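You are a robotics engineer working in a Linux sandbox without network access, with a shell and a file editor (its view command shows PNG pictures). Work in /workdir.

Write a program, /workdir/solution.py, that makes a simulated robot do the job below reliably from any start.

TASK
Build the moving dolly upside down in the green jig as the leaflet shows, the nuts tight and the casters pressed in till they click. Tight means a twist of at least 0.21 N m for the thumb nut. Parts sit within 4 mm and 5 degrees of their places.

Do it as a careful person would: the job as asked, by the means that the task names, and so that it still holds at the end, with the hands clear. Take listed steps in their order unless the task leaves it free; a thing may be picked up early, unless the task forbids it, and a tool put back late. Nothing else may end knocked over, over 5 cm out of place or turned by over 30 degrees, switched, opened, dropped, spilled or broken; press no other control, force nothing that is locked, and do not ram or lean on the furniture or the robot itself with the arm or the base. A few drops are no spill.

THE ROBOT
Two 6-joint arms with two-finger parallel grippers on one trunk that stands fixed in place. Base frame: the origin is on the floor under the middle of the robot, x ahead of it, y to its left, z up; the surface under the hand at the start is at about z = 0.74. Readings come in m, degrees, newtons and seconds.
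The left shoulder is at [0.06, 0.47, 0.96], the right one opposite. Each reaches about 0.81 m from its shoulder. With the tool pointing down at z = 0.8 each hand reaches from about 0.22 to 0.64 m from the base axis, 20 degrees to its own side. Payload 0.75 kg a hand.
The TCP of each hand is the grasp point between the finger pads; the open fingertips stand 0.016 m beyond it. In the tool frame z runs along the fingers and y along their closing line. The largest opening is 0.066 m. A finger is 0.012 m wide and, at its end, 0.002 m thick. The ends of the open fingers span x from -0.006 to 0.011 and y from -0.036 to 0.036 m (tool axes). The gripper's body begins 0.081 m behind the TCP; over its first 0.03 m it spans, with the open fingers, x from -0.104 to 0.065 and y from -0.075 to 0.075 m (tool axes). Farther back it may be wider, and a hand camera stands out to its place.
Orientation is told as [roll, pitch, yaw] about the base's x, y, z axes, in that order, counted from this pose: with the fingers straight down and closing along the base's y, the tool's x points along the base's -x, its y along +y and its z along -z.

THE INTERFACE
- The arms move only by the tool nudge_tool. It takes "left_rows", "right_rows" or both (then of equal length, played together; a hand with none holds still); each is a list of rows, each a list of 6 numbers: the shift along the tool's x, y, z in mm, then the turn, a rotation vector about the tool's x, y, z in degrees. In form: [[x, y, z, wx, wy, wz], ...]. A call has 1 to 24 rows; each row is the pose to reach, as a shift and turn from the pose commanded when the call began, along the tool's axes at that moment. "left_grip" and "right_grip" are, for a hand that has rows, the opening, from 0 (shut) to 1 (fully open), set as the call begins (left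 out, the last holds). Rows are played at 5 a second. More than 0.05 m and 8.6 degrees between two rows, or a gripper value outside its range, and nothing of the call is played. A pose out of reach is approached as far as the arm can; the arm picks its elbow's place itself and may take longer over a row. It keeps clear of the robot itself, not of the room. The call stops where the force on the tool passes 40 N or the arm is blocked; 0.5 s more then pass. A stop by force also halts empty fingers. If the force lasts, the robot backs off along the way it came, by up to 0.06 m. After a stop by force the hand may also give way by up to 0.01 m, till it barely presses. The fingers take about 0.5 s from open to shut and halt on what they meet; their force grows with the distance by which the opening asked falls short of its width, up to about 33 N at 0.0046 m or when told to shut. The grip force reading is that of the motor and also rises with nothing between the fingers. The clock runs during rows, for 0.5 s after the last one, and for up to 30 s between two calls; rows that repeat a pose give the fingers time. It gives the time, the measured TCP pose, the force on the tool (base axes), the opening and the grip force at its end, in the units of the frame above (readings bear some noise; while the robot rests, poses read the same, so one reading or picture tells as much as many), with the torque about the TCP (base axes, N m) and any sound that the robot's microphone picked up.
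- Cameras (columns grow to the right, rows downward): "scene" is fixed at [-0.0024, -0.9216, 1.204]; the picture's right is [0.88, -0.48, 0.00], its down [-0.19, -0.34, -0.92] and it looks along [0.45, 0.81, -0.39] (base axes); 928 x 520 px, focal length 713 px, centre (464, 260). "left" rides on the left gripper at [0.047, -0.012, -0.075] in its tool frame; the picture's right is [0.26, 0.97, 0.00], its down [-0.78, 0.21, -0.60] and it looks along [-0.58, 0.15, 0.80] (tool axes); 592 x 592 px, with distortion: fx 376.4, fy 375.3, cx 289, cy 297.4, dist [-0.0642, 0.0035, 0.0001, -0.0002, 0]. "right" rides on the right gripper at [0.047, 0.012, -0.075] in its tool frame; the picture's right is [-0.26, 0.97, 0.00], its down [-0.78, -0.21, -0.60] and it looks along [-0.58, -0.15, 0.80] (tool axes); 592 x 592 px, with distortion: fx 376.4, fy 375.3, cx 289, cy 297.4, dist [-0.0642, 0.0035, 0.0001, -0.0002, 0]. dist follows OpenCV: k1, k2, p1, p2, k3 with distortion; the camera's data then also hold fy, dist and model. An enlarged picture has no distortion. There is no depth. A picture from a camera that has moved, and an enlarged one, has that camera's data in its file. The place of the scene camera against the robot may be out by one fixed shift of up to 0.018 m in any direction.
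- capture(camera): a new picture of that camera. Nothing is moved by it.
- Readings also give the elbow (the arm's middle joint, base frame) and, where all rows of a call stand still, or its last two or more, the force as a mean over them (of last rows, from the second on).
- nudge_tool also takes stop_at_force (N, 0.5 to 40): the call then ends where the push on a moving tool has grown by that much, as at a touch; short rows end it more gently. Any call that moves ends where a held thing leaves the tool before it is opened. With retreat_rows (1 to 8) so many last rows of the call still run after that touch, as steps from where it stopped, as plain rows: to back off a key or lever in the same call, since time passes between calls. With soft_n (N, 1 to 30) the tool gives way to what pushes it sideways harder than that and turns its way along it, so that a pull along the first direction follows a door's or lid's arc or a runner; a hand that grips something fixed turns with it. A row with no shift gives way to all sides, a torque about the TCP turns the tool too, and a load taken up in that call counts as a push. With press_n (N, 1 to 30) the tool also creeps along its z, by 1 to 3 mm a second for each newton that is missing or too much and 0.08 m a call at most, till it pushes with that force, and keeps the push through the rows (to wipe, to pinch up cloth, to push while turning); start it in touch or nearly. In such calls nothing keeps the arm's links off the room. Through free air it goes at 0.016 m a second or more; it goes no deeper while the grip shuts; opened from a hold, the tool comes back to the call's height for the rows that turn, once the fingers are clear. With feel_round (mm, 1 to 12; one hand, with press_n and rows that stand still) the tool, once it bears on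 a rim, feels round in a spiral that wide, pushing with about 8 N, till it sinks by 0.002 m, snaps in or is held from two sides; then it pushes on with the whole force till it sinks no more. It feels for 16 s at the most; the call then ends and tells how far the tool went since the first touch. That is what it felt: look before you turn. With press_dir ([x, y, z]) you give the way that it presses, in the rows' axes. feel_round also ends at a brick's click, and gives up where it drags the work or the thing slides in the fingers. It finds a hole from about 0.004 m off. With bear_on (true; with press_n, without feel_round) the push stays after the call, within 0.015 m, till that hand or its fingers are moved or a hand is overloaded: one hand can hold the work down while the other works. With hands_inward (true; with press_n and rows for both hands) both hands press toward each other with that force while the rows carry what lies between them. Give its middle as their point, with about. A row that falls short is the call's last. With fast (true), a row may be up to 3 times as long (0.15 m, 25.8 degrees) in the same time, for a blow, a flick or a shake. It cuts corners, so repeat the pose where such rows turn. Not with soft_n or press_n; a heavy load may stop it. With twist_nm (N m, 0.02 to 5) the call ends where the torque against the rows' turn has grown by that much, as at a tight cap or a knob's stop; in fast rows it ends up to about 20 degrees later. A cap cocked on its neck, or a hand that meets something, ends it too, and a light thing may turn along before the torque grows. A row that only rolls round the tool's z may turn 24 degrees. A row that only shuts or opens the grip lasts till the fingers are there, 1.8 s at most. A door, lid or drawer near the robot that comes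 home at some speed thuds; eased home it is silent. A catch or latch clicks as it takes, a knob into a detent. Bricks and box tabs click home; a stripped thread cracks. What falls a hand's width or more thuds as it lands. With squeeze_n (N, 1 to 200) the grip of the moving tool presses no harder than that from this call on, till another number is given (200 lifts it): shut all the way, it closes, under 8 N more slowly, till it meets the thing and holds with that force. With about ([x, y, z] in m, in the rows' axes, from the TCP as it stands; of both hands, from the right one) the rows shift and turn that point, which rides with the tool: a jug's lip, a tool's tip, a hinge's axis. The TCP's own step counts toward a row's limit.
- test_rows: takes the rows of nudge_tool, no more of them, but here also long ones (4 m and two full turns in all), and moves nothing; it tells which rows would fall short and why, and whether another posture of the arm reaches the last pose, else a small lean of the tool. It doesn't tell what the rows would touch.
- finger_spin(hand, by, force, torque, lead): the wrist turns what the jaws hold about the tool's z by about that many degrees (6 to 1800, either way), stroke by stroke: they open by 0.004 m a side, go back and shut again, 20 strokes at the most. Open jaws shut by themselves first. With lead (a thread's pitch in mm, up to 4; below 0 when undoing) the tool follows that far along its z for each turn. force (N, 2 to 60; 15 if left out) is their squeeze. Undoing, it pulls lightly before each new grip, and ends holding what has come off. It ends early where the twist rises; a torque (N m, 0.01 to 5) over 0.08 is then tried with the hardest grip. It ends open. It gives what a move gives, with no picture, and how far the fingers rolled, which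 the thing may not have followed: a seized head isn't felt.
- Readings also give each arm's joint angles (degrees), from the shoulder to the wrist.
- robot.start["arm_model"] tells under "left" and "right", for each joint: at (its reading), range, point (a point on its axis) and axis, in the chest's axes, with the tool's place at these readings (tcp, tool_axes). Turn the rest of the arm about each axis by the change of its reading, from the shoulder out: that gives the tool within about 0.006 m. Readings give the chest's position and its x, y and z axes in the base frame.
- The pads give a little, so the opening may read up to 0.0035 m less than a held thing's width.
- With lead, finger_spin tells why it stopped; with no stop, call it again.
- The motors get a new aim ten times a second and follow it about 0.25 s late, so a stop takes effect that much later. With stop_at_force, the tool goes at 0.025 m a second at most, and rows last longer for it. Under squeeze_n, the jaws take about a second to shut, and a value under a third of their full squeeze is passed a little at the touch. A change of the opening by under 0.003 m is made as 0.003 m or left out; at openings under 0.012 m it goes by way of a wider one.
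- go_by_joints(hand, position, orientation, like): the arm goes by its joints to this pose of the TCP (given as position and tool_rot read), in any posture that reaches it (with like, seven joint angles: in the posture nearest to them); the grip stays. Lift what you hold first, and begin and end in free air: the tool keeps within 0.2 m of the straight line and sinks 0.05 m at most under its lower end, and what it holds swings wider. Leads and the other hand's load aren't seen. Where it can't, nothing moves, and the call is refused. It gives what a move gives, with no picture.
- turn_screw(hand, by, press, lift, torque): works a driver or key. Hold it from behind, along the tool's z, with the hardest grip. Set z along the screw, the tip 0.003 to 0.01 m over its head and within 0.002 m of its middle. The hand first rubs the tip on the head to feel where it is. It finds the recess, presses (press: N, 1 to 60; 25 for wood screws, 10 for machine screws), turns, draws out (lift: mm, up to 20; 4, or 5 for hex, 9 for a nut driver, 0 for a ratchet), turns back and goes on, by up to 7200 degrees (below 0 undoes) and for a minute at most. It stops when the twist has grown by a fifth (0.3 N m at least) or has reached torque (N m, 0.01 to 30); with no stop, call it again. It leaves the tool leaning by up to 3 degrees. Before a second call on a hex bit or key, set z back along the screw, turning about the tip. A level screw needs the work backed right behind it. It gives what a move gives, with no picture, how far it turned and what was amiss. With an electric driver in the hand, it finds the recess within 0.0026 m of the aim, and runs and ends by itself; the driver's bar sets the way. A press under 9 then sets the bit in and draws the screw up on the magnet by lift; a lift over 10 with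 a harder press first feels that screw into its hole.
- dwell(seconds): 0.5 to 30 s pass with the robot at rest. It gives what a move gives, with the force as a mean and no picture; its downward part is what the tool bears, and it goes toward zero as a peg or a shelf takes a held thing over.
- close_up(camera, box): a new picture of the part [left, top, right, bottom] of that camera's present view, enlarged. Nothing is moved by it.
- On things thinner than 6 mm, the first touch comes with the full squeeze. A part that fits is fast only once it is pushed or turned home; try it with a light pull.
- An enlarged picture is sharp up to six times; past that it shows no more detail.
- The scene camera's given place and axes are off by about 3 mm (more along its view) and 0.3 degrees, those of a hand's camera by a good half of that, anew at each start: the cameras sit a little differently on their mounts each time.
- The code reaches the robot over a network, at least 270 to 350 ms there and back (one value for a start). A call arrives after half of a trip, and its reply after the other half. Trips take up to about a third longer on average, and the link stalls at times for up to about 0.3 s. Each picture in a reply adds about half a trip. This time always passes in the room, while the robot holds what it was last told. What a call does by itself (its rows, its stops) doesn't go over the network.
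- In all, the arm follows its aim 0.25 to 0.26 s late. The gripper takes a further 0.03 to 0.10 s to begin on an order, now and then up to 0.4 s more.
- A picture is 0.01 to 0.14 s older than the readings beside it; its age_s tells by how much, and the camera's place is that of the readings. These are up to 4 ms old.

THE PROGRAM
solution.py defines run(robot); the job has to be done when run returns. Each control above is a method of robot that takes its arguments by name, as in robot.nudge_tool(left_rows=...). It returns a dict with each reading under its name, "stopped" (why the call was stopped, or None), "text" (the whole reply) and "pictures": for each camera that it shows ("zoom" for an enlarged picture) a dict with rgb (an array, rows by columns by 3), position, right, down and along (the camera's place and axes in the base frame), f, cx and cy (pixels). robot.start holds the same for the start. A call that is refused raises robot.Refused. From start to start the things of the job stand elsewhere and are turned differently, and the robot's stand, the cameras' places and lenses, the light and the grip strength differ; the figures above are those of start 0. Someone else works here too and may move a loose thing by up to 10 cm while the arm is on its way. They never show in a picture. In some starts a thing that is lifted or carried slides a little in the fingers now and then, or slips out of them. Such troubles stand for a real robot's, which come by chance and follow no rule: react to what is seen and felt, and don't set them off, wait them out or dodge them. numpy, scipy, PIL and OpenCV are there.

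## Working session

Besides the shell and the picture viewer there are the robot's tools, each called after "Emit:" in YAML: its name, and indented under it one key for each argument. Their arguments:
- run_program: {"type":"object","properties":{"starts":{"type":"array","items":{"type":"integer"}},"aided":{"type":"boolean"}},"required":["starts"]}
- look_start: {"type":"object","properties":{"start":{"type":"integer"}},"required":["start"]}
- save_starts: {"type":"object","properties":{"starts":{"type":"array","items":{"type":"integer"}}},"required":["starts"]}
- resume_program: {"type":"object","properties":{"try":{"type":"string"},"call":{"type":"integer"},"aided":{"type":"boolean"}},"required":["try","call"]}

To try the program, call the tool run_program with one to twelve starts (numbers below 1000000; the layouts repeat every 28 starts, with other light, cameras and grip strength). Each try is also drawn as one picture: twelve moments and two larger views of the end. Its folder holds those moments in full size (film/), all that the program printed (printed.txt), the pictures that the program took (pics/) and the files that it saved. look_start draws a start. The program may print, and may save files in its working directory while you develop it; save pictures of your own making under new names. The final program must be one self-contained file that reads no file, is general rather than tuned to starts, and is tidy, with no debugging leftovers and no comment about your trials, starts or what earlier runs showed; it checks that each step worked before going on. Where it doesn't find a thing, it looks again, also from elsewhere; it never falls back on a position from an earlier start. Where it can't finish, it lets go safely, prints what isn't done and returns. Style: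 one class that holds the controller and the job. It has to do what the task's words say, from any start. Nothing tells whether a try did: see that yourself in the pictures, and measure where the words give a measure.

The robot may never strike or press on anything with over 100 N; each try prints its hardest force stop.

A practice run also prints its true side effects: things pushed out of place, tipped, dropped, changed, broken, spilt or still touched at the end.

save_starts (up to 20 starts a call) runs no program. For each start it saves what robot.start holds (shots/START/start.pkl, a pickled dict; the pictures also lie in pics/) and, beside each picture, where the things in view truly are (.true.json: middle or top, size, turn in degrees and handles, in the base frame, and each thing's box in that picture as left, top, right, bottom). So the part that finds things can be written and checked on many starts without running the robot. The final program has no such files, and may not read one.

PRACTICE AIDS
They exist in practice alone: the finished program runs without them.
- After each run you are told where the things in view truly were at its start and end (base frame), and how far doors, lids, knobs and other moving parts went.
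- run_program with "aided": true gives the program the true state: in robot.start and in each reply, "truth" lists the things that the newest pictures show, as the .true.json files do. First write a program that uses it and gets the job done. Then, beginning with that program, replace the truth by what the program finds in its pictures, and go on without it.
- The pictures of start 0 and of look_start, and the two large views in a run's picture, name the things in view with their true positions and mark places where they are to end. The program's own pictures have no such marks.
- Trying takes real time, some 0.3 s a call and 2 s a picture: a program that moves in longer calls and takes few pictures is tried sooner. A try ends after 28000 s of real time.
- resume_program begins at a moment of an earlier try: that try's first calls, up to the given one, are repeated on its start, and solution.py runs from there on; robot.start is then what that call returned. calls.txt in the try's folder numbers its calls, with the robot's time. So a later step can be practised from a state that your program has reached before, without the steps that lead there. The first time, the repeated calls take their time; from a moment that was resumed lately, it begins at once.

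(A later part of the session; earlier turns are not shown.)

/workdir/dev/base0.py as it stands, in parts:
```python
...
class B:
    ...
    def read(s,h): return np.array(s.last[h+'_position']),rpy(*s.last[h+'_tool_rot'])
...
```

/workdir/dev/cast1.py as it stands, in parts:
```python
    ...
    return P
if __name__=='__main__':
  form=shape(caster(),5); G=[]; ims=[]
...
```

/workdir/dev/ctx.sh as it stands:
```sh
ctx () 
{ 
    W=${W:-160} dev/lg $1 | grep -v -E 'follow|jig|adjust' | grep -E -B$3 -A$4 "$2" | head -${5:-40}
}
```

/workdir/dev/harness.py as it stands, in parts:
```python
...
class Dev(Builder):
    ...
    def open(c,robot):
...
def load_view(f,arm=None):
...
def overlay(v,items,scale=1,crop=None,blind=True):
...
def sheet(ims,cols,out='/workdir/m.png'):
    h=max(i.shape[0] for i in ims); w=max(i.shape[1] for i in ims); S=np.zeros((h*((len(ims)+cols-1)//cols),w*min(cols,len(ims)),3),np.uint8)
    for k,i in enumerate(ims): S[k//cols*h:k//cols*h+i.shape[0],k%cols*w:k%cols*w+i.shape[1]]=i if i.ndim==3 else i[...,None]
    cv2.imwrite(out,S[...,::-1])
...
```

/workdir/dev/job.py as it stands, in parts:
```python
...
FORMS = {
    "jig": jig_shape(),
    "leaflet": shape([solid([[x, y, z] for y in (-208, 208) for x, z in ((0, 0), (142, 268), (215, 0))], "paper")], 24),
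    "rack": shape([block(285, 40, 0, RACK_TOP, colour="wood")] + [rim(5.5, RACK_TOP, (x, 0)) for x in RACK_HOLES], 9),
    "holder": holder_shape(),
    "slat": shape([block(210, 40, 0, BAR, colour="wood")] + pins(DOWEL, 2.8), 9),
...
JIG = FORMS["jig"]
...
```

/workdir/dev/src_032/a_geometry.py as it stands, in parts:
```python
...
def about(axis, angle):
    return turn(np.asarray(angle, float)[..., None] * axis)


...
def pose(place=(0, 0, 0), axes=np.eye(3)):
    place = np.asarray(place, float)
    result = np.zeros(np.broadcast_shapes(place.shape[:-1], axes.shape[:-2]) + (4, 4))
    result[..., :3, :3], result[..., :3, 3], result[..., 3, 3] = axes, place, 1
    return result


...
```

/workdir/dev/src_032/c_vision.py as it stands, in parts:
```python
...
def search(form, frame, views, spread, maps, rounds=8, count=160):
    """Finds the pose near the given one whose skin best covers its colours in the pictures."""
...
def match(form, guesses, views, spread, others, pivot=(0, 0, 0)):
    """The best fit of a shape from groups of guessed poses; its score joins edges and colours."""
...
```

```bash
cd /workdir; . dev/ctx.sh; W=150 dev/lg 032_start8 | sed -n '/^8[0-9][0-9] /p' | grep -v -E 'refit|near' | awk '$1>=815 && $1<=845' | head -50; cat dev/vs.py
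```

```text
815 1850s held caster 26.30 0.45 411 <-76.9 -144.2 82.6 | -0.4 -3.6 -120.1> [0.2 -0.5 -0.3 | -1.67 1.35 -0.23]
815 1850s bring 0.04 <78.0 -140.4 51.0 | 0.0 0.0 -90.0>
817 1853s held caster 26.30 0.50 411 <77.4 -142.8 89.2 | -0.2 -0.0 -90.0> [0.0 -0.1 -0.2 | 0.12 0.00 -0.01]
817 1853s offset 0.44 406 [0.9 -0.8 0.4 | 0.05 0.18 -0.04]
818 1855s follow [-1.2 -0.1 -1.6 | -0.37 0.33 0.12]
819 1857s follow [-0.3 -0.7 -1.0 | 0.10 -0.03 -0.31]
821 1859s held caster 26.30 0.51 407 <78.0 -139.6 67.9 | 0.1 0.4 -89.7> [-0.1 0.1 0.0 | 0.09 0.10 0.02]
821 1859s over [-0.0 0.7 16.9 | 0.36 -0.15 0.30]
822 1862s follow [-0.4 0.7 0.9 | 0.10 -0.41 -0.06]
823 1863s follow [-0.1 0.0 0.2 | 0.06 0.35 0.13]
825 1866s held caster 26.30 0.52 410 <79.8 -139.4 67.9 | 0.3 0.3 -89.6> [-0.0 -0.0 -0.0 | -0.03 -0.00 0.06]
825 1866s over [1.8 1.0 16.9 | 0.34 -0.26 0.36]
826 1868s follow [0.4 0.1 0.9 | 0.06 -0.24 0.20]
827 1870s follow [-1.3 -1.2 -1.3 | -0.07 0.34 -0.03]
829 1872s held caster 26.30 0.49 413 <78.6 -140.6 67.9 | 0.1 0.2 -89.9> [0.0 0.0 0.0 | 0.02 0.03 -0.03]
829 1872s over [0.6 -0.2 16.9 | 0.15 -0.15 0.14]
830 1875s follow [-0.1 0.4 -0.3 | -0.13 -0.01 0.09]
831 1876s follow [-0.3 0.6 1.0 | -0.01 -0.01 -0.03]
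833 1878s held caster 26.30 0.50 406 <79.5 -139.5 67.9 | 0.3 0.3 -90.0> [0.1 -0.0 0.0 | -0.07 -0.16 0.05]
833 1878s over [1.5 0.9 16.9 | 0.28 -0.27 -0.01]
834 1881s follow [-0.1 0.2 -1.0 | 0.15 0.16 -0.09]
835 1883s follow [-0.0 -0.4 -1.3 | -0.10 -0.10 0.08]
837 1885s held caster 26.30 0.50 414 <78.3 -139.0 67.8 | 0.0 0.4 -89.8> [-0.2 0.1 -0.0 | 0.14 0.26 0.08]
837 1885s over [0.3 1.3 16.8 | 0.42 -0.02 0.16]
838 1888s follow [0.5 -0.2 -0.0 | -0.08 0.00 -0.09]
839 1889s follow [-0.1 0.4 0.1 | 0.04 0.16 0.09]
841 1891s held caster 26.30 0.49 423 <79.4 -141.3 68.0 | 0.1 0.1 -90.0> [-0.1 0.0 0.1 | -0.02 0.10 -0.13]
841 1891s over [1.4 -0.9 17.0 | 0.11 -0.05 0.04]
842 1894s follow [1.2 0.0 0.1 | 0.13 -0.20 -0.03]
843 1896s follow [-0.8 -0.2 -0.2 | -0.17 0.05 0.14]
845 1898s held caster 26.30 0.49 432 <78.6 -138.2 67.9 | 0.4 0.1 -89.8> [0.2 -0.0 0.0 | -0.10 -0.27 0.25]
845 1898s over [0.6 2.2 16.9 | 0.11 -0.40 0.18]
"""vs.py RUN n n n ... : sheet of views"""
import sys; sys.path.insert(0,'/workdir/dev')
from harness import *
run=sys.argv[1]; sheet([overlay(load_view(f'/workdir/runs/{run}/v{int(n):04d}.pkl'),[],0.6,blind=False) for n in sys.argv[2:]],4)
```

```bash
cd /workdir; W=150 dev/lg 032_start8 ' offset| bring | over |laid|DONE|TROUBLE' | awk '$1>=660' | grep -v -E 'over .* 1[67]\.[0-9] \|' | head -50; W=150 dev/lg 032_start8 'laid board'; cat > /tmp/s1.py <<'EOF'
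import sys,re; sys.path.insert(0,'/workdir/dev')
from harness import *
def P(s):
    x=list(map(float,s.replace('|','').split())); return pose(x[:3],Rotation.from_euler('xyz',x[3:],degrees=True).as_matrix())
ims=[]
for run,n,T,S in (('032_start8',817,'77.4 -142.8 89.2 -0.2 0 -90',[78,-140.4,51]),('032_start8',821,'78 -139.6 67.9 .1 .4 -89.7',[78,-140.4,51]),('032_start3',866,'-77.4 -144.1 92.9 .6 -.4 -104.9',[-78.6,-142.4,51]),('032_start3',870,'-77.3 -141.2 68.3 -6.5 -1.3 -103.5',[-78.6,-142.4,51])):
    v=load_view(f'/workdir/runs/{run}/v{n:04d}.pkl'); B=pose(S,about(Z,np.pi/2))@pose([142,0,-18])
    ims.append(overlay(v,[(FORMS['caster'],P(T)),(FORMS['board'],B)],1.0,(0,0,560),blind=False))
sheet(ims,2)
EOF
python3 /tmp/s1.py
```

```text
667 1564s offset 0.56 464 [-0.1 -0.4 0.0 | 0.06 0.10 -0.07]
667 1564s DONE nut
677 1591s bring 0.04 <24.6 267.5 16.5 | 93.5 0.0 -30.0>
692 1622s bring 2.39 <-79.1 141.2 59.0 | 0.0 0.0 -30.0>
694 1628s offset 0.62 312 [0.2 0.8 0.1 | -0.01 -0.03 -0.05]
698 1634s over [-0.2 0.5 2.9 | -0.04 0.20 0.39]
710 1657s bring 0.10 <79.7 143.6 51.0 | 0.0 0.0 -90.0>
712 1662s offset 0.42 417 [0.2 0.3 -0.0 | -0.04 -0.08 -0.11]
752 1726s over [-4.2 -0.8 9.4 | 0.11 0.21 -0.34]
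754 1729s over [-2.7 -1.6 2.5 | 0.16 -0.01 -0.52]
761 1740s offset 0.45 1007 [-0.1 0.6 0.1 | -0.00 -0.13 -0.08]
761 1740s laid caster [-1.0 -2.9 0.5 | -0.14 0.14 0.48]
761 1740s TROUBLE the caster does not lie in its place
763 1745s DONE caster
772 1765s bring 0.17 <-79.1 141.2 51.0 | 0.0 0.0 -90.0>
775 1774s offset 0.60 306 [1.3 1.3 0.4 | -0.23 0.11 -0.12]
779 1781s over [-0.1 -0.6 11.2 | 0.33 -0.27 -0.21]
781 1783s over [0.7 0.3 3.7 | 0.29 -0.30 0.01]
789 1796s offset 0.49 947 [0.3 1.1 0.3 | -0.21 -0.11 0.19]
789 1796s laid caster [1.1 -0.1 1.4 | 0.35 -0.09 -0.64]
789 1796s DONE caster
797 1814s bring 2.16 <-76.5 -142.8 59.0 | 0.0 0.0 -120.0>
799 1820s offset 0.45 324 [-0.1 0.2 1.0 | 0.22 0.02 -0.15]
803 1827s over [0.5 0.7 3.9 | 0.02 -0.05 0.15]
815 1850s bring 0.04 <78.0 -140.4 51.0 | 0.0 0.0 -90.0>
817 1853s offset 0.44 406 [0.9 -0.8 0.4 | 0.05 0.18 -0.04]
881 1957s TROUBLE the caster does not go in
883 1960s bring 0.01 <78.0 -140.4 59.0 | 0.0 0.0 -90.0>
885 1963s offset 0.52 406 [-0.0 -0.2 0.6 | 0.06 -0.05 0.10]
889 1969s over [1.0 -0.2 8.2 | 0.21 -0.19 0.20]
893 1976s over [2.4 -0.1 8.4 | 0.38 -0.45 -0.13]
897 1982s over [0.9 -1.9 7.9 | 0.16 0.09 0.11]
901 1989s over [1.6 2.2 8.4 | 0.32 -0.10 0.07]
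905 1995s over [0.0 -0.2 8.3 | 0.13 -0.40 0.17]
909 2002s over [2.1 -0.0 8.2 | 0.39 -0.02 -0.13]
913 2008s over [0.0 1.7 8.3 | 0.39 0.01 0.11]
917 2015s over [1.3 -1.8 8.2 | 0.25 -0.38 0.18]
921 2021s over [4.2 3.0 8.3 | 1.72 -0.37 0.31]
925 2028s over [0.5 1.3 8.4 | 0.36 -0.23 -0.02]
929 2034s over [2.4 -1.6 8.1 | 0.18 -0.35 0.06]
933 2041s over [1.2 1.7 8.3 | 0.32 -0.22 0.10]
937 2047s over [-2.3 -0.8 8.3 | 0.04 0.01 0.35]
941 2053s over [3.1 0.0 8.2 | 0.26 -0.36 -0.24]
945 2060s over [-1.2 1.7 8.6 | 0.30 -0.03 0.05]
949 2066s over [0.3 -2.3 8.3 | 0.13 -0.18 -0.21]
949 2066s TROUBLE the caster does not go in
951 2070s bring 0.01 <78.0 -140.4 59.0 | 0.0 0.0 -90.0>
953 2073s offset 0.51 401 [0.2 -0.4 0.5 | 0.04 -0.03 0.11]
957 2079s over [1.3 0.7 8.3 | 0.48 -0.51 -0.04]
961 2086s over [1.2 1.3 8.4 | 0.32 -0.41 0.22]
250 518s laid board [0.8 1.6 0.8 | -0.07 0.23 -0.34]
274 564s laid board [0.2 -0.8 -0.2 | -0.18 -0.32 0.52]
```

View /workdir/m.png

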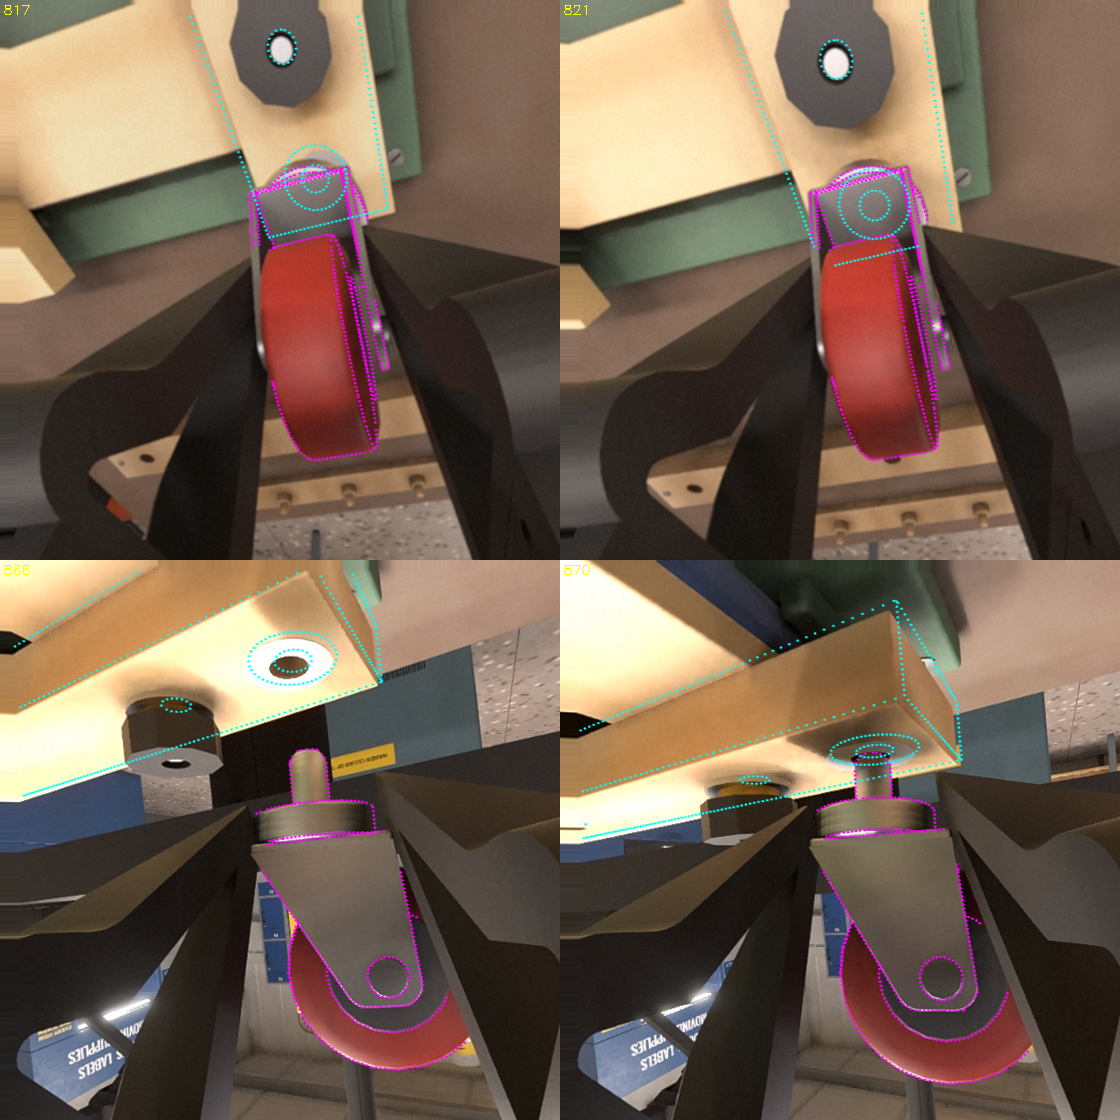

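```bash
cd /workdir; W=150 dev/lg 032_start6 ' offset| bring | over |laid|DONE|TROUBLE|fetch|held slat' | awk '$1>=100 && $1<=335' | grep -v -E '^(1[5-9]|2[0-9])[0-9] .*held' | sed -E 's/^([0-9]+) [0-9]+s/\1/' | head -75; echo; W=150 dev/lg 032_start11 ' offset| bring | over |laid|DONE|TROUBLE|fetch' | awk '$1>=110 && $1<=300' | sed -E 's/^([0-9]+) [0-9]+s/\1/'| head -60
```

```text
103 over [-0.3 -0.5 5.4 | -0.19 1.64 -0.17]
107 over [0.6 -0.7 3.7 | -0.27 -0.34 -0.32]
109 over [1.3 -0.4 1.5 | -0.05 -0.20 -0.14]
112 offset 0.69 168 [0.0 0.4 -0.2 | 0.03 0.02 -0.07]
112 laid rail [1.3 0.8 0.2 | 0.18 -0.05 0.06]
112 DONE rail
112 fetch slat right <-68.3 2.9 24.7 | 167.3 -19.5 4.3> 40.00 <11.9 -231.3 0.0 | 0.0 0.0 0.0>
120 held slat 39.80 0.68 189 <173.6 1.8 12.3 | -6.3 5.3 92.5> [4.1 -1.1 -4.5 | -4.73 -7.52 -1.43]
120 bring 0.08 <-57.3 -194.5 0.0 | 0.0 0.0 180.0>
123 held slat 39.60 0.68 187 <-56.1 -192.2 26.8 | -2.8 3.8 179.6> [1.2 1.4 -3.8 | 2.89 -3.61 -0.40]
128 fetch slat right <3.0 0.0 23.0 | 180.0 0.0 180.0> 40.00 <0.0 0.0 12.0 | 0.0 0.0 0.0>
137 held slat 39.20 0.80 285 <-59.3 -195.4 27.4 | 0.5 0.3 179.7> [-1.3 1.2 0.2 | -0.28 -0.25 -0.10]
137 bring 0.05 <0.0 0.0 12.0 | 0.0 0.0 180.0>
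139 held slat 39.20 0.76 284 <-0.1 0.9 41.7 | -0.1 -0.0 -179.8> [-0.1 0.1 -0.1 | 0.28 0.11 0.04]
139 offset 0.46 141 [0.2 -0.6 0.2 | -0.03 -0.05 0.06]
143 held slat 39.20 0.77 284 <1.6 0.4 17.3 | -0.3 1.4 -179.8> [0.2 -0.0 0.0 | -0.12 -1.08 -0.03]
143 over [1.5 1.0 5.1 | 0.31 -1.32 0.19]
147 held slat 39.20 0.78 284 <1.2 0.4 16.8 | -0.2 1.7 -179.6> [0.3 -0.0 -0.0 | 0.00 -1.52 0.01]
147 over [1.1 1.0 4.7 | 0.27 -1.65 0.30]
151 over [0.4 -0.6 7.3 | 0.09 -0.03 0.21]
155 over [1.5 2.7 7.3 | 0.31 -0.08 0.02]
159 over [-0.0 0.6 3.5 | 0.59 -2.21 0.01]
163 over [1.8 0.2 5.5 | 0.05 -1.09 0.31]
167 over [1.4 1.2 4.9 | 0.20 -1.39 -0.07]
171 over [-0.7 -1.5 7.4 | -0.10 -0.05 -0.11]
175 over [2.9 0.6 3.6 | -0.12 -2.27 -0.00]
179 over [0.1 1.2 4.9 | 0.05 -1.50 -0.23]
183 over [2.1 -2.5 7.4 | 0.34 0.02 -0.10]
187 over [1.7 2.8 7.4 | 0.08 0.02 0.31]
191 over [-1.2 0.1 4.7 | 0.33 -1.46 0.03]
195 over [3.4 -1.1 7.3 | -0.18 -0.08 0.08]
199 over [-0.8 1.7 5.8 | 0.24 -1.59 0.17]
203 over [0.1 -2.1 7.3 | 0.06 -0.02 0.20]
203 TROUBLE the slat does not go in
205 bring 0.12 <-36.2 -197.5 0.0 | 0.0 0.0 180.0>
218 fetch slat right <3.0 0.0 23.0 | 180.0 0.0 180.0> 40.00 <0.0 0.0 12.0 | 0.0 0.0 0.0>
227 bring 0.04 <0.0 0.0 12.0 | 0.0 0.0 180.0>
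229 offset 0.48 140 [-0.1 -0.5 0.1 | -0.02 -0.02 0.09]
233 over [2.7 1.2 5.7 | 0.48 -1.08 0.08]
237 over [1.4 1.2 4.7 | 0.19 -1.67 -0.09]
241 over [1.1 1.1 4.8 | 0.47 -1.46 0.13]
245 over [2.0 1.8 5.3 | 0.27 -2.92 0.32]
249 over [0.1 -0.4 3.9 | -0.08 -1.99 -0.02]
253 over [2.2 -0.1 3.5 | -0.03 -2.27 0.02]
257 over [1.0 1.4 4.8 | 0.11 -1.57 -0.19]
261 over [1.1 -0.1 4.8 | 0.41 -1.58 0.01]
265 over [2.8 1.3 5.8 | -0.06 -1.09 -0.08]
269 over [-1.0 0.8 3.6 | 0.06 -2.19 -0.14]
273 over [0.8 -2.3 7.6 | 0.16 0.02 -0.13]
277 over [3.5 1.9 6.6 | 0.38 -0.88 0.24]
281 over [-1.4 0.2 3.8 | 0.58 -2.15 -0.01]
285 over [2.8 -0.1 7.7 | 0.76 0.07 0.21]
289 over [-1.0 3.0 7.7 | 0.47 -0.00 -0.01]
293 over [-0.6 -2.0 7.8 | 0.14 0.04 0.07]
293 TROUBLE the slat does not go in
295 bring 0.16 <32.6 -201.2 0.0 | 0.0 0.0 0.0>
309 fetch slat right <3.0 0.0 23.0 | 180.0 0.0 180.0> 40.00 <0.0 0.0 12.0 | 0.0 0.0 0.0>
317 held slat 39.20 0.79 283 <30.9 -203.9 26.9 | 0.2 -0.1 -0.4> [0.3 0.3 0.6 | 0.77 -0.02 0.12]
317 bring 0.03 <0.0 0.0 12.0 | 0.0 0.0 0.0>
319 held slat 39.20 0.78 283 <-0.9 -0.4 42.8 | -0.4 0.1 0.1> [0.2 -0.2 -0.2 | -0.53 -0.03 -0.00]
319 offset 0.60 178 [0.1 -0.7 0.3 | -0.05 -0.02 0.01]
323 held slat 39.20 0.78 283 <0.5 -0.3 17.3 | 0.3 1.6 0.1> [-0.3 0.0 0.1 | 0.06 1.65 -0.02]
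323 over [0.4 0.5 5.0 | 0.37 1.65 0.12]
327 held slat 39.20 0.79 284 <-0.7 0.1 16.2 | 0.2 1.7 -0.3> [-0.3 0.0 0.0 | 0.08 1.65 0.06]
327 over [-0.9 0.8 4.0 | 0.30 1.69 -0.30]
331 held slat 39.20 0.79 285 <0.9 -0.7 16.2 | 0.5 0.2 -0.2> [0.1 0.0 0.0 | 0.00 0.21 -0.11]
331 over [0.8 0.0 3.9 | 0.52 0.18 -0.18]
333 held slat 39.20 0.79 286 <2.4 0.4 11.9 | 0.4 -0.2 -0.1> [-0.1 -0.0 0.0 | 0.01 -0.04 -0.00]
333 over [2.2 1.1 -0.3 | 0.44 -0.17 -0.09]

119 bring 1.02 <0.0 100.0 12.0 | 0.0 0.0 180.0>
122 offset 0.56 236 [-0.1 -0.8 -0.0 | -0.07 -0.01 0.00]
126 over [2.5 -2.9 8.3 | 0.01 -0.32 -0.21]
130 over [1.7 -1.5 4.6 | -2.93 -2.44 -0.23]
134 over [1.0 -0.5 4.2 | 0.80 -2.13 -0.12]
138 over [1.7 0.6 4.0 | -0.50 -2.25 0.17]
142 over [0.8 -0.6 5.6 | -0.30 -1.47 0.13]
146 over [3.4 -1.0 4.1 | 0.01 -2.21 -0.01]
150 over [-0.6 1.3 7.1 | -0.14 -0.07 0.03]
154 over [0.9 -0.9 5.3 | -0.13 -2.82 -0.25]
158 over [3.0 -0.4 4.3 | 0.48 -2.17 0.08]
162 over [-1.7 1.2 4.6 | 0.23 -2.41 0.04]
166 over [2.0 -2.4 8.1 | -0.47 0.03 0.02]
170 over [0.9 1.8 7.9 | 0.01 -0.15 0.10]
174 over [-1.8 -1.0 5.3 | -0.25 2.78 0.09]
178 over [3.2 -0.9 8.2 | -0.38 0.02 0.04]
182 over [-2.0 1.5 8.0 | -0.13 -0.03 -0.01]
186 over [0.2 -3.7 8.2 | -0.24 -0.04 -0.16]
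186 TROUBLE the rail does not go in
188 bring 0.08 <-48.5 389.9 0.0 | 0.0 0.0 180.0>
202 fetch rail left <5.7 0.0 22.2 | 180.0 -10.0 180.0> 56.00 <0.0 100.0 12.0 | 0.0 0.0 0.0>
210 bring 0.34 <0.0 100.0 12.0 | 0.0 0.0 180.0>
212 offset 0.55 196 [-0.0 -0.8 0.1 | -0.03 -0.05 -0.07]
216 over [-1.3 0.8 1.3 | 0.58 -0.23 -0.08]
218 over [-0.6 -0.5 0.2 | 0.39 -0.15 0.09]
221 offset 0.57 358 [-0.2 -0.5 -0.2 | 0.02 -0.05 0.02]
221 laid rail [0.4 -0.6 -0.0 | 0.31 -0.07 -0.00]
221 DONE rail
221 fetch board left <-8.3 0.0 21.0 | 180.0 -20.0 -0.0> 50.00 <-20.9 46.2 33.2 | 0.0 0.0 90.0>
229 bring 0.36 <-20.9 46.2 33.2 | 0.0 0.0 -90.0>
238 fetch board right <8.3 0.0 21.0 | 180.0 -20.0 180.0> 50.00 <78.0 0.0 33.0 | 0.0 0.0 90.0>
247 bring 0.02 <78.0 0.0 33.0 | 0.0 0.0 -90.0>
249 offset 0.63 335 [0.1 -0.1 0.7 | 0.19 0.10 0.22]
253 over [0.6 -0.6 29.4 | 0.08 -0.93 -0.11]
255 over [1.0 1.6 2.1 | -0.20 -1.36 0.06]
258 over [1.0 1.1 2.5 | -0.24 -0.37 0.10]
261 over [1.0 1.3 2.9 | -0.28 -1.14 0.35]
264 over [0.9 0.3 2.7 | -0.23 -0.33 0.04]
267 over [1.2 0.9 2.8 | -0.17 -0.17 0.01]
270 over [2.2 1.1 2.8 | -0.17 -0.85 -0.11]
272 TROUBLE the board does not go down
274 bring 0.01 <24.8 32.8 33.2 | 0.0 0.0 -90.0>
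288 fetch board right <8.3 0.0 21.0 | 180.0 -20.0 180.0> 50.00 <78.0 0.0 33.0 | 0.0 0.0 90.0>
296 bring 0.01 <78.0 0.0 33.0 | 0.0 0.0 -90.0>
298 offset 0.47 341 [-0.1 0.8 1.2 | 0.10 0.25 0.10]
```

```bash
cd /workdir; cat > dev/ov.py <<'EOF'
"""ov.py RUN n[:x0,y0,w] ... : views with the logged poses of that call (held/refit) and the jig"""
import sys,re; sys.path.insert(0,'/workdir/dev')
from harness import *
def P(s):
    x=list(map(float,s.replace('|','').split())); return pose(x[:3],Rotation.from_euler('xyz',x[3:],degrees=True).as_matrix())
def logged(run,n):
    out=[]
    for l in open(f'/workdir/runs/{run}/log.txt'):
        m=re.match(r' *(\d+) .* (held|refit|near) (\w+) .*?<(.*?)>',l)
        if m and int(m[1])==n: out.append((FORMS[m[3]],P(m[4])))
    return out[-1:]
if __name__=='__main__':
    ims=[]; run=sys.argv[1]; S=int(os.environ.get('S',480))
    for a in sys.argv[2:]:
        if 'start' in a: run=a; continue
        n=int(a.split(':')[0]); c=list(map(int,a.split(':')[1].split(','))) if ':' in a else (0,0,640)
        ims.append(overlay(load_view(f'/workdir/runs/{run}/v{n:04d}.pkl'),logged(run,n)+[(JIG,np.eye(4))]*int(os.environ.get('J',0)),S/c[2],c,blind=False))
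    sheet(ims,int(os.environ.get('C',3)))
EOF
W=150 dev/lg 032_start6 'laid slat|refit slat|near slat'; J=1 S=640 C=2 python3 dev/ov.py 032_start6 143:100,0,400 191:100,0,400
```

```text
114 261s refit slat 0.75 176 <177.6 6.6 -0.3 | -0.0 0.0 94.9> [-0.5 -0.4 0.1 | -0.06 0.21 0.06]
128 286s near slat 0.60 <-52.9 -194.5 -0.8 | -0.3 -0.2 -179.8>
131 295s refit slat 0.80 240 <-57.9 -194.5 -1.2 | -0.1 -0.2 -179.8> [-5.1 0.0 -0.3 | -0.26 -0.07 -0.02]
212 431s near slat 0.81 <-34.5 -197.9 -1.3 | -0.0 0.2 179.8>
218 445s near slat 0.79 <-32.9 -198.4 -1.2 | 0.6 0.2 180.0>
221 455s refit slat 0.81 239 <-33.6 -198.0 -1.3 | 0.4 0.2 179.9> [-0.7 0.4 -0.0 | 0.20 -0.02 -0.11]
303 596s near slat 0.81 <31.4 -201.9 -1.1 | 0.3 -0.1 -0.2>
309 612s near slat 0.79 <29.5 -202.7 -1.5 | -0.4 -0.1 -0.1>
311 616s refit slat 0.81 237 <31.1 -202.3 -1.4 | -0.2 -0.1 -0.2> [1.6 0.3 0.1 | 0.15 -0.06 -0.05]
336 656s refit slat 0.80 241 <1.8 0.5 11.3 | 0.5 0.1 -0.1> [-0.6 0.1 -0.6 | 0.13 0.25 -0.05]
336 656s laid slat [2.1 1.0 -0.7 | 0.56 0.02 -0.07]
```

View /workdir/m.png

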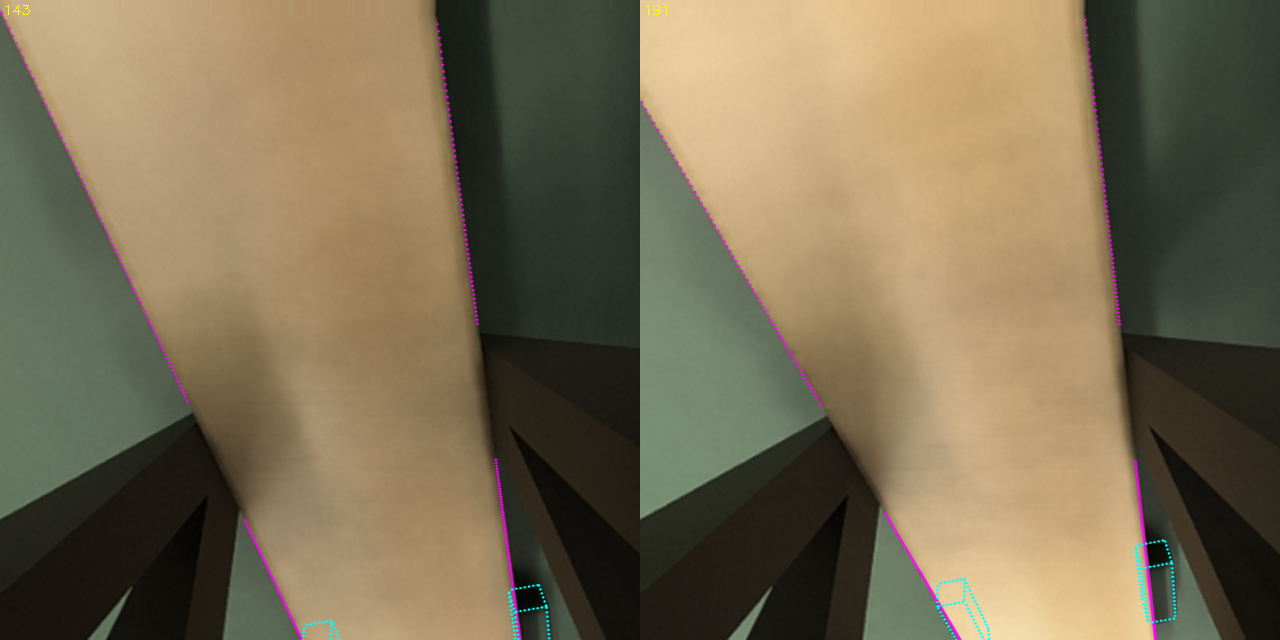

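```bash
cd /workdir; J=1 S=500 C=3 python3 dev/ov.py 032_start6 131 139 143 128 336 032_start11 134
```

```text
(no output)
```

View /workdir/m.png

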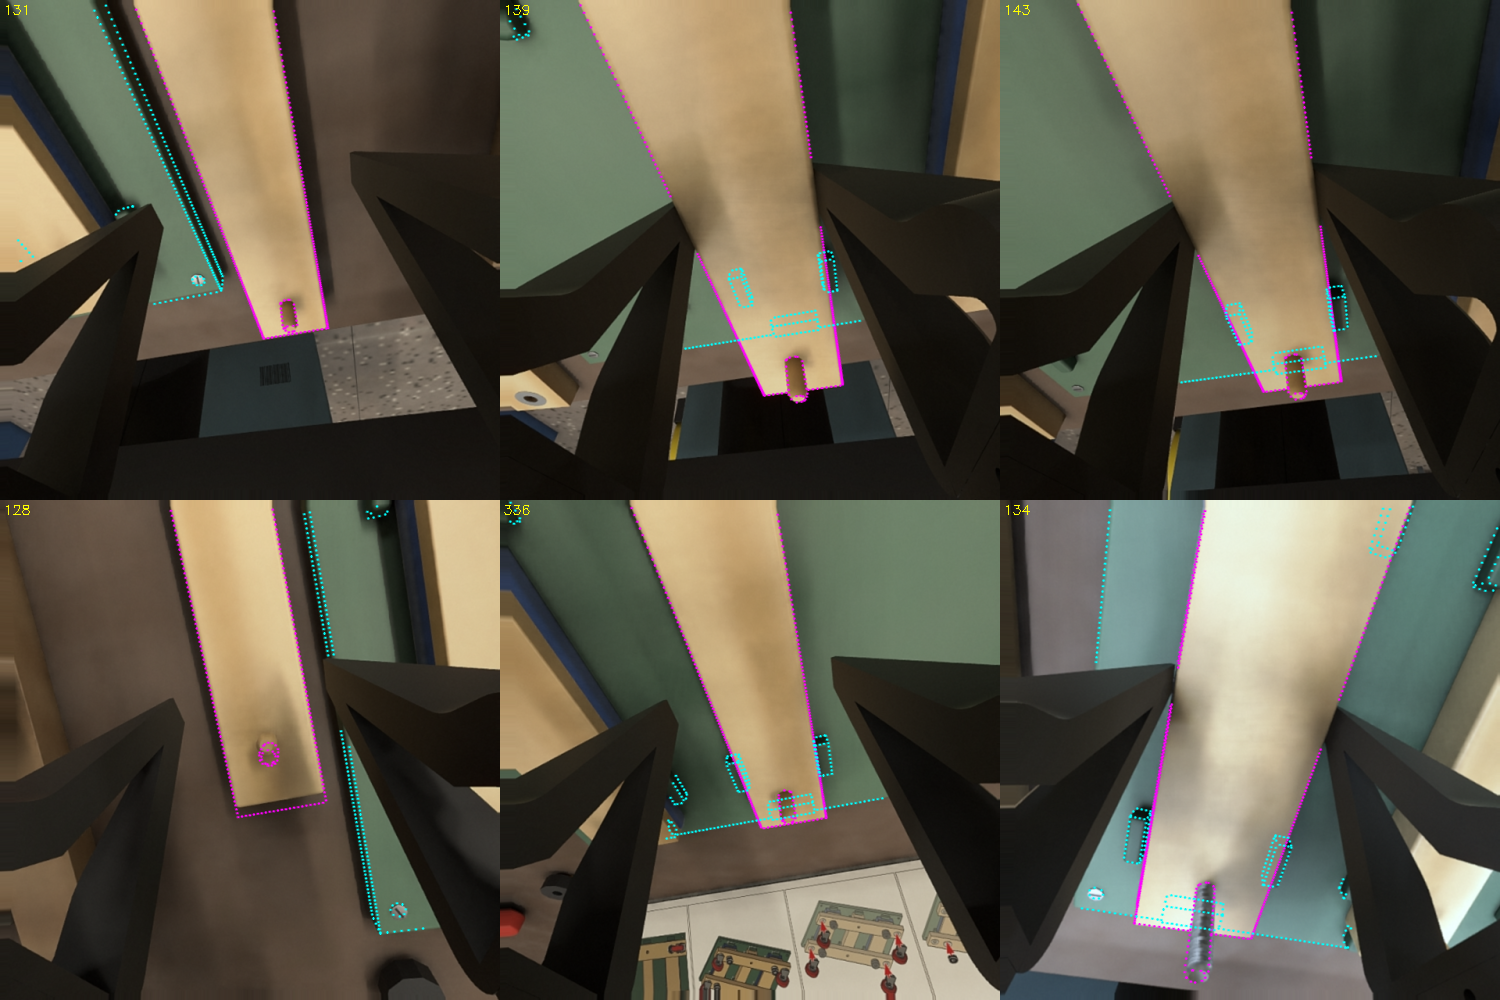

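```bash
cd /workdir; cat > dev/taps.py <<'EOF'
import sys,re,glob,collections
R=collections.defaultdict(list)
for d in sorted(glob.glob(f'/workdir/runs/{sys.argv[1]}_start*')):
    cur=None;kind=None
    for l in open(d+'/log.txt'):
        w=l.split()
        if w[3]=='fetch': kind=w[4]+' '+w[5][0]; width=re.search(r'> ([\d.]+) <',l)[1]; kind+=' w'+width[:2] if w[4]=='caster' else ''
        if w[3]=='bring':
            g=re.search(r'<(.*?)\|',l)[1].split(); cur=[]; R[kind].append((d.split('start')[1],w[0],g,cur))
        if w[3]=='over' and cur is not None:
            cur.append([float(x) for x in re.search(r'\[(.*?)\]',l)[1].replace('|','').split()])
for k,v in sorted(R.items()):
    out=[]
    for s,n,g,c in v:
        if not c: continue
        z=float(g[2]); kind=k.split()[0]
        depth={'rail':7.7,'slat':7.7,'board':33.5,'washer':9.5,'nut':5.2,'caster':16 if z<55 and z>40 else 8}[kind]
        lever=0 if kind in('washer','nut','caster') else 100*3.14/180
        ok=[i for i,o in enumerate(c) if o[2]+lever*abs(o[4 if kind!='board' else 3])<depth-2.5]
        out.append(f'{s}:{ok[0]+1 if ok else "X%d"%len(c)}')
    print(k,' '.join(out))
EOF
python3 dev/taps.py 032; . dev/ctx.sh; ctx 032_start6 'washer has slipped' 12 14 | cut -c1-140
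```

```text
board l 0:1 10:1 11:1 2:2 3:1 5:1 6:2 8:2
board r 0:1 10:1 11:1 11:5 2:2 3:8 5:5 6:3 8:3
caster l w27 0:1 2:5 3:1 5:5 5:2 8:10
caster l w35 5:1 8:1
caster l w9. 
caster r w27 0:1 0:1 0:16 0:16 11:3 2:1 2:1 2:3 3:5 3:16 5:16 5:1 6:1 8:1 8:1 8:X16 8:X16 8:16 8:X16 8:16 8:X16 8:X16 8:X1
caster r w35 0:1 0:3 0:6 2:1 2:1 2:1 2:1 3:1 3:1 3:1 3:X2 5:1 5:1 5:1 8:1
caster r w50 
caster r w9. 
nut r 0:1 0:1 0:1 0:2 2:3 2:2 2:2 2:1 3:1 3:1 3:1 3:1 5:1 5:3 5:1 5:1 8:2 8:2 8:1 8:1
rail l 0:7 1:2 10:5 11:X16 11:1 2:13 3:5 5:5 6:4 8:5
rail r 0:4 1:1 10:1 11:1 2:1 3:4 5:4 6:2 7:1 8:2
slat r 0:1 1:2 10:4 11:2 2:6 3:1 5:4 6:X16 6:X16 6:3 8:1
washer r 0:2 0:1 0:1 0:1 10:3 10:1 11:5 11:1 11:1 11:1 2:2 2:1 2:1 2:1 3:2 3:1 3:3 3:5 5:1 5:1 5:2 5:1 6:X5 8:1 8:1 8:1 8:1
452 897s offset 0.65 276 [-0.5 0.3 0.6 | -0.00 -0.06 0.15]
456 903s held washer 24.60 0.75 185 <78.4 102.2 68.6 | -0.2 0.0 0.5> [0.2 -0.0 -0.0 | -0.83 0.61 0.00]
456 903s over [1.0 2.6 10.1 | -0.18 0.10 0.34]
460 909s held washer 24.60 0.72 183 <77.7 101.0 68.6 | -0.2 0.5 0.4> [0.0 -0.0 0.0 | -0.79 0.74 0.02]
460 909s over [0.4 1.5 10.0 | -0.25 0.54 0.26]
464 916s held washer 24.60 0.75 183 <77.2 100.6 68.4 | -0.4 -0.1 0.6> [0.0 -0.0 -0.0 | -0.57 0.47 0.11]
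464 916s over [-0.1 1.0 9.9 | -0.37 -0.07 0.43]
468 922s held washer 24.60 0.77 179 <80.3 102.1 68.4 | -0.8 0.5 0.6> [0.0 0.0 0.0 | -1.13 1.14 0.07]
468 922s over [2.9 2.5 9.9 | -0.77 0.55 0.42]
472 929s held washer 23.20 0.36 173 <78.3 97.7 65.6 | -3.2 1.8 0.4> [0.9 -1.7 0.3 | -3.57 1.91 0.10]
472 929s over [1.0 -1.9 7.0 | -3.21 1.86 0.33]
476 935s held washer 23.20 0.33 174 <79.0 98.3 66.3 | -1.4 2.8 0.6> [0.3 -0.7 0.8 | -1.54 2.97 0.47]
476 935s TROUBLE the washer has slipped
485 957s near washer 0.00 None
485 957s locate washer 0.12 <93.0 185.1 -0.1 | -9.5 -2.0 0.2>
485 957s locate washer 0.36 <78.7 142.6 51.4 | -3.7 -6.0 0.2>
493 980s near washer 0.00 None
493 980s locate washer 0.36 <78.7 142.6 51.4 | -3.7 -6.0 0.2>
493 980s locate washer 0.38 <239.1 183.5 8.1 | -57.1 -31.0 15.9>
518 1025s locate washer 0.38 <239.1 183.5 8.1 | -57.1 -31.0 15.9>
518 1025s locate washer 0.52 <285.5 -291.3 16.6 | -2.1 -2.2 0.1>
518 1025s plans 14.63 14.63
518 1025s fetch washer right <-6.4 1.7 12.4 | 180.0 35.0 165.0> 26.00 <77.9 99.2 58.0 | 0.0 0.0 0.0>
521 1040s refit washer 0.33 177 <284.9 -291.0 16.8 | -2.4 -2.7 -0.0> [-0.6 0.2 0.2 | -0.31 -0.55 -0.07]
521 1040s TROUBLE the washer is not where it was
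530 1061s near washer 0.53 <284.3 -291.7 20.8 | -1.1 -6.5 -3.1>
530 1061s plans 11.25 11.25
```

```bash
cd /workdir; python3 - <<'EOF'
import re,glob
for d in sorted(glob.glob('/workdir/runs/032_start*')):
    L=open(d+'/log.txt').read().split('\n')
    for i,l in enumerate(L):
        if 'fetch caster' in l and '> 27.00' in l:
            seg=[]
            for m in L[i+1:]:
                if 'fetch' in m or 'TROUBLE' in m: break
                seg.append(m)
            g=lambda p:[x for x in seg if p in x]
            f=lambda x:re.search(r'<(.*?)>',x)[1]; b=lambda x:re.search(r'\[(.*?)\]',x)[1]
            if not g(' over '): continue
            ov=[b(x) for x in g(' over ')]; ok=[k for k,o in enumerate(ov) if float(o.split()[2])<13.5]
            print(d.split('start')[1],l.split()[0],l.split()[5][0],'lean',re.search(r'<(.*?)>',l)[1].split('|')[1],'goal',f(g('bring')[0]).split('|')[0],'\n    refit',f(g('refit')[0]),' held',b(g('held')[0]),b(g('held')[1]),'\n    taps',ok[0]+1 if ok else 'X','in at',ov[ok[0]][:16] if ok else '', 'last',ov[-1][:15],'laid',[b(x)[:15] for x in g('laid')],'force',[x.split()[4] for x in g('press')][-1:])
EOF
```

```text
0 64 r lean  180.0 10.0 180.0 goal 117.1 -320.2 27.2  
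    refit -33.7 -152.2 23.8 | 6.6 49.4 116.5  held 1.2 -0.5 1.3 | -2.29 -0.77 0.17 0.1 0.0 0.1 | -0.09 0.31 0.27 
    taps 1 in at -0.8 0.3 2.6 | 0 last -0.8 0.3 2.6 |  laid [] force []
0 625 l lean  180.0 20.0 180.0 goal 78.1 143.0 51.0  
    refit -79.0 142.4 54.3 | -0.4 -0.7 178.6  held 0.4 -0.2 -0.4 | -0.30 -1.68 -1.02 0.2 -0.0 -0.2 | 0.49 -0.02 0.53 
    taps 1 in at -0.7 1.5 10.6 |  last 0.1 0.3 3.4 | - laid ['-2.1 -0.8 0.7 |'] force ['10']
0 693 r lean  180.0 -10.0 180.0 goal -79.0 142.0 51.0  
    refit -77.6 -142.7 53.1 | 0.2 -0.6 -119.5  held 0.3 0.9 0.1 | 0.37 -0.45 0.20 -0.0 -0.0 -0.2 | 0.09 0.03 -0.06 
    taps 1 in at -0.4 -0.4 10.1 | last 0.3 0.1 3.1 | - laid ['1.2 -0.5 1.9 | '] force ['13']
0 718 r lean  180.0 0.0 180.0 goal 78.4 -141.0 51.0  
    refit 118.5 -320.6 19.9 | -0.2 -1.0 14.3  held 0.8 -0.3 0.2 | 0.20 -0.95 0.19 -0.0 -0.9 -0.4 | -0.99 -0.07 0.38 
    taps 16 in at 0.8 -2.4 13.3 |  last 1.6 -1.9 3.2 |  laid ['2.0 -1.5 0.6 | '] force ['13']
0 842 r lean  180.0 0.0 180.0 goal -78.8 -142.0 51.0  
    refit -77.1 -143.7 53.2 | -0.1 -1.6 -104.4  held -0.1 -0.4 -0.2 | -1.25 0.55 0.42 -0.0 -0.5 -0.4 | -0.34 0.11 -0.14 
    taps 16 in at 0.5 -2.8 11.6 |  last 0.7 -2.8 1.8 |  laid ['2.5 -1.2 0.2 | '] force ['press_casters']
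11 346 r lean  180.0 10.0 180.0 goal 117.2 -320.4 27.3  
    refit 74.8 -391.0 23.7 | 1.3 56.6 -99.5  held 0.8 0.0 0.9 | 0.57 0.25 -0.07 0.2 -0.1 -0.1 | -0.21 -0.19 0.40 
    taps 1 in at 2.9 0.2 6.7 | 0. last 5.5 -0.1 4.5 |  laid [] force []
2 653 l lean  180.0 30.0 180.0 goal 77.3 141.9 51.0  
    refit -77.5 144.0 54.6 | -0.7 0.2 -167.2  held 0.4 -0.5 -1.1 | 0.28 -0.87 -0.68 0.1 -0.0 -0.0 | 0.05 0.00 0.02 
    taps 5 in at -1.9 0.7 9.0 | 0 last -0.6 -0.2 3.0 | laid ['-0.8 -0.8 0.8 |'] force ['10']
2 714 r lean  180.0 -20.0 180.0 goal -78.2 142.1 51.0  
    refit -77.1 -141.3 52.8 | 0.5 0.2 -125.3  held 0.1 0.1 -0.1 | -0.10 0.77 -0.95 0.2 0.1 0.0 | 0.28 -0.33 0.66 
    taps 1 in at -0.5 -1.1 9.2 |  last 0.4 0.0 3.0 | - laid ['0.8 -0.1 0.9 | '] force ['13']
2 789 r lean  180.0 -10.0 180.0 goal 79.1 -142.1 51.0  
    refit -78.3 -141.3 53.4 | 0.1 -0.3 -120.8  held 0.8 0.3 -0.3 | 0.27 -0.24 0.24 0.1 -0.2 -0.1 | -0.39 -0.13 -0.15 
    taps 1 in at 0.1 -0.7 11.6 |  last 0.6 -0.3 2.7 |  laid ['0.7 -0.4 0.5 | '] force ['13']
2 851 r lean  180.0 0.0 180.0 goal -77.8 -141.9 51.0  
    refit -78.1 -142.0 53.2 | -0.0 -1.6 -107.1  held -0.1 -1.4 -0.1 | -2.11 0.44 0.21 0.0 -0.0 -0.3 | 0.29 0.08 -0.15 
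    taps 3 in at 0.1 -1.8 12.0 |  last 0.6 -1.8 2.3 |  laid ['0.2 -0.2 0.5 | '] force ['press_casters']
3 629 l lean  180.0 20.0 180.0 goal 78.4 143.6 51.0  
    refit -77.1 142.3 55.1 | -0.1 -0.3 178.8  held -0.3 -0.0 -0.5 | -0.37 -1.32 -0.49 0.1 0.0 -0.1 | 0.25 0.04 0.30 
    taps 1 in at -1.3 -1.5 9.5 |  last -1.6 -1.6 3.2 | laid ['-1.6 -2.4 1.3 |'] force ['13']
3 681 r lean  180.0 -20.0 180.0 goal -79.2 141.6 51.0  
    refit -78.4 -141.5 52.9 | 0.2 0.3 -104.9  held -0.2 0.1 0.0 | -0.48 0.33 -0.34 0.1 0.0 -0.0 | 0.09 -0.21 0.35 
    taps 5 in at -0.6 -1.6 10.5 | last 0.1 -0.4 3.2 |  laid ['2.2 0.6 2.1 | -'] force ['13']
3 756 r lean  180.0 0.0 180.0 goal 77.6 -140.4 51.0  
    refit -78.9 -142.4 53.5 | 0.0 -1.9 -104.3  held 0.5 -0.2 -0.1 | 0.48 0.02 -0.35 -0.0 -1.1 0.3 | -2.04 0.09 0.22 
    taps 16 in at 1.4 -3.8 12.6 |  last 1.4 -4.0 2.5 |  laid ['1.1 -2.1 1.5 | '] force ['10']
5 644 l lean  180.0 20.0 180.0 goal 77.7 143.7 51.0  
    refit -78.5 142.4 54.6 | -0.2 -1.1 178.9  held 0.1 0.6 -0.6 | 0.40 -1.48 -0.72 -0.1 0.2 -0.1 | 1.04 0.22 -0.62 
    taps 5 in at -1.7 -1.0 10.9 | last -1.6 -1.4 3.0 | laid ['-1.8 -2.2 1.0 |'] force ['13']
5 724 l lean  180.0 0.0 180.0 goal -78.3 141.0 51.0  
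    refit -78.0 144.5 53.1 | 0.1 -2.3 73.9  held 0.4 -0.4 -0.3 | 1.25 -0.56 -0.47 0.1 0.8 0.4 | 1.23 -0.25 0.31 
    taps 2 in at -0.3 -2.2 12.5 | last 0.4 -2.0 2.3 |  laid ['-0.1 -0.3 0.4 |'] force ['13']
5 788 r lean  180.0 0.0 180.0 goal 77.8 -140.3 51.0  
    refit -79.1 -143.0 53.6 | 0.3 -1.9 -104.7  held 0.5 -1.3 -0.7 | -1.62 0.52 -0.39 0.0 0.0 -0.4 | 0.52 0.12 -0.20 
    taps 16 in at 1.2 -3.1 12.8 |  last 2.1 -3.0 3.2 |  laid ['1.2 -1.8 0.6 | '] force ['10']
5 902 r lean  180.0 0.0 180.0 goal -77.9 -143.0 51.0  
    refit -78.1 -142.3 53.7 | 0.1 -1.8 -104.4  held 0.1 -1.0 -0.6 | -1.81 0.31 -0.23 -0.1 0.2 -0.1 | 0.56 0.22 -0.24 
    taps 1 in at 0.4 -0.9 11.3 |  last 0.0 -0.9 2.6 |  laid ['0.1 0.3 0.5 | -'] force ['press_casters']
6 71 r lean  180.0 0.0 180.0 goal -32.0 -320.8 26.9  
    refit -82.6 -159.3 21.0 | -6.4 34.8 78.1  held 0.1 0.9 -1.5 | 2.12 0.24 0.85 -1.7 -1.5 0.8 | -2.12 2.18 -0.12 
    taps 1 in at 1.0 0.5 3.0 | 1. last 1.0 0.5 3.0 | 1 laid [] force []
8 64 r lean  180.0 20.0 180.0 goal 117.2 -320.0 27.0  
    refit 31.6 -152.2 25.4 | 6.4 52.0 98.8  held -0.3 -0.6 -0.3 | -0.14 0.19 -0.14 -0.1 0.1 0.1 | -0.51 0.43 0.08 
    taps 1 in at -1.4 0.0 0.0 | - last -1.4 0.0 0.0 |  laid [] force []
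8 702 l lean  180.0 30.0 180.0 goal 79.7 143.6 51.0  
    refit -79.0 142.2 53.4 | -0.2 0.9 -31.0  held -0.2 -0.9 -0.0 | -0.40 0.32 -0.20 0.2 0.3 -0.0 | -0.36 -0.45 0.11 
    taps 10 in at -4.2 -0.8 9.4 |  last -2.7 -1.6 2.5 | laid ['-1.0 -2.9 0.5 |'] force ['10']
8 763 r lean  180.0 -20.0 180.0 goal -79.1 141.2 51.0  
    refit 118.4 -319.2 20.2 | -0.3 -0.5 74.0  held -0.3 -0.0 0.9 | -0.51 0.72 0.71 0.0 0.1 0.1 | 0.25 -0.02 0.20 
    taps 1 in at -0.1 -0.6 11.2 | last 0.7 0.3 3.7 | 0 laid ['1.1 -0.1 1.4 | '] force ['13']
8 807 r lean  180.0 0.0 180.0 goal 78.0 -140.4 51.0  
    refit -77.1 -143.3 53.2 | -0.1 -1.3 -119.6  held 0.2 -0.5 -0.3 | -1.67 1.35 -0.23 0.0 -0.1 -0.2 | 0.12 0.00 -0.01 
    taps X in at  last 1.5 -1.7 16.8 | laid [] force []
8 1028 r lean  180.0 0.0 180.0 goal 78.0 -140.4 51.0  
    refit 80.7 -143.5 53.9 | 0.1 -1.5 -89.9  held -0.1 -0.8 0.4 | -1.99 0.94 -0.01 0.0 -0.0 -0.8 | 0.29 -0.04 -0.33 
    taps X in at  last 0.2 -2.1 16.7 | laid [] force []
8 1181 r lean  180.0 0.0 180.0 goal 78.0 -140.4 51.0  
    refit 80.1 -143.7 53.8 | 0.1 -1.4 -89.4  held -0.2 -0.2 -2.3 | -0.97 0.79 0.30 0.0 -0.1 -1.1 | 0.53 -0.13 -0.20 
    taps X in at  last 1.2 -1.6 16.7 | laid [] force []
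```

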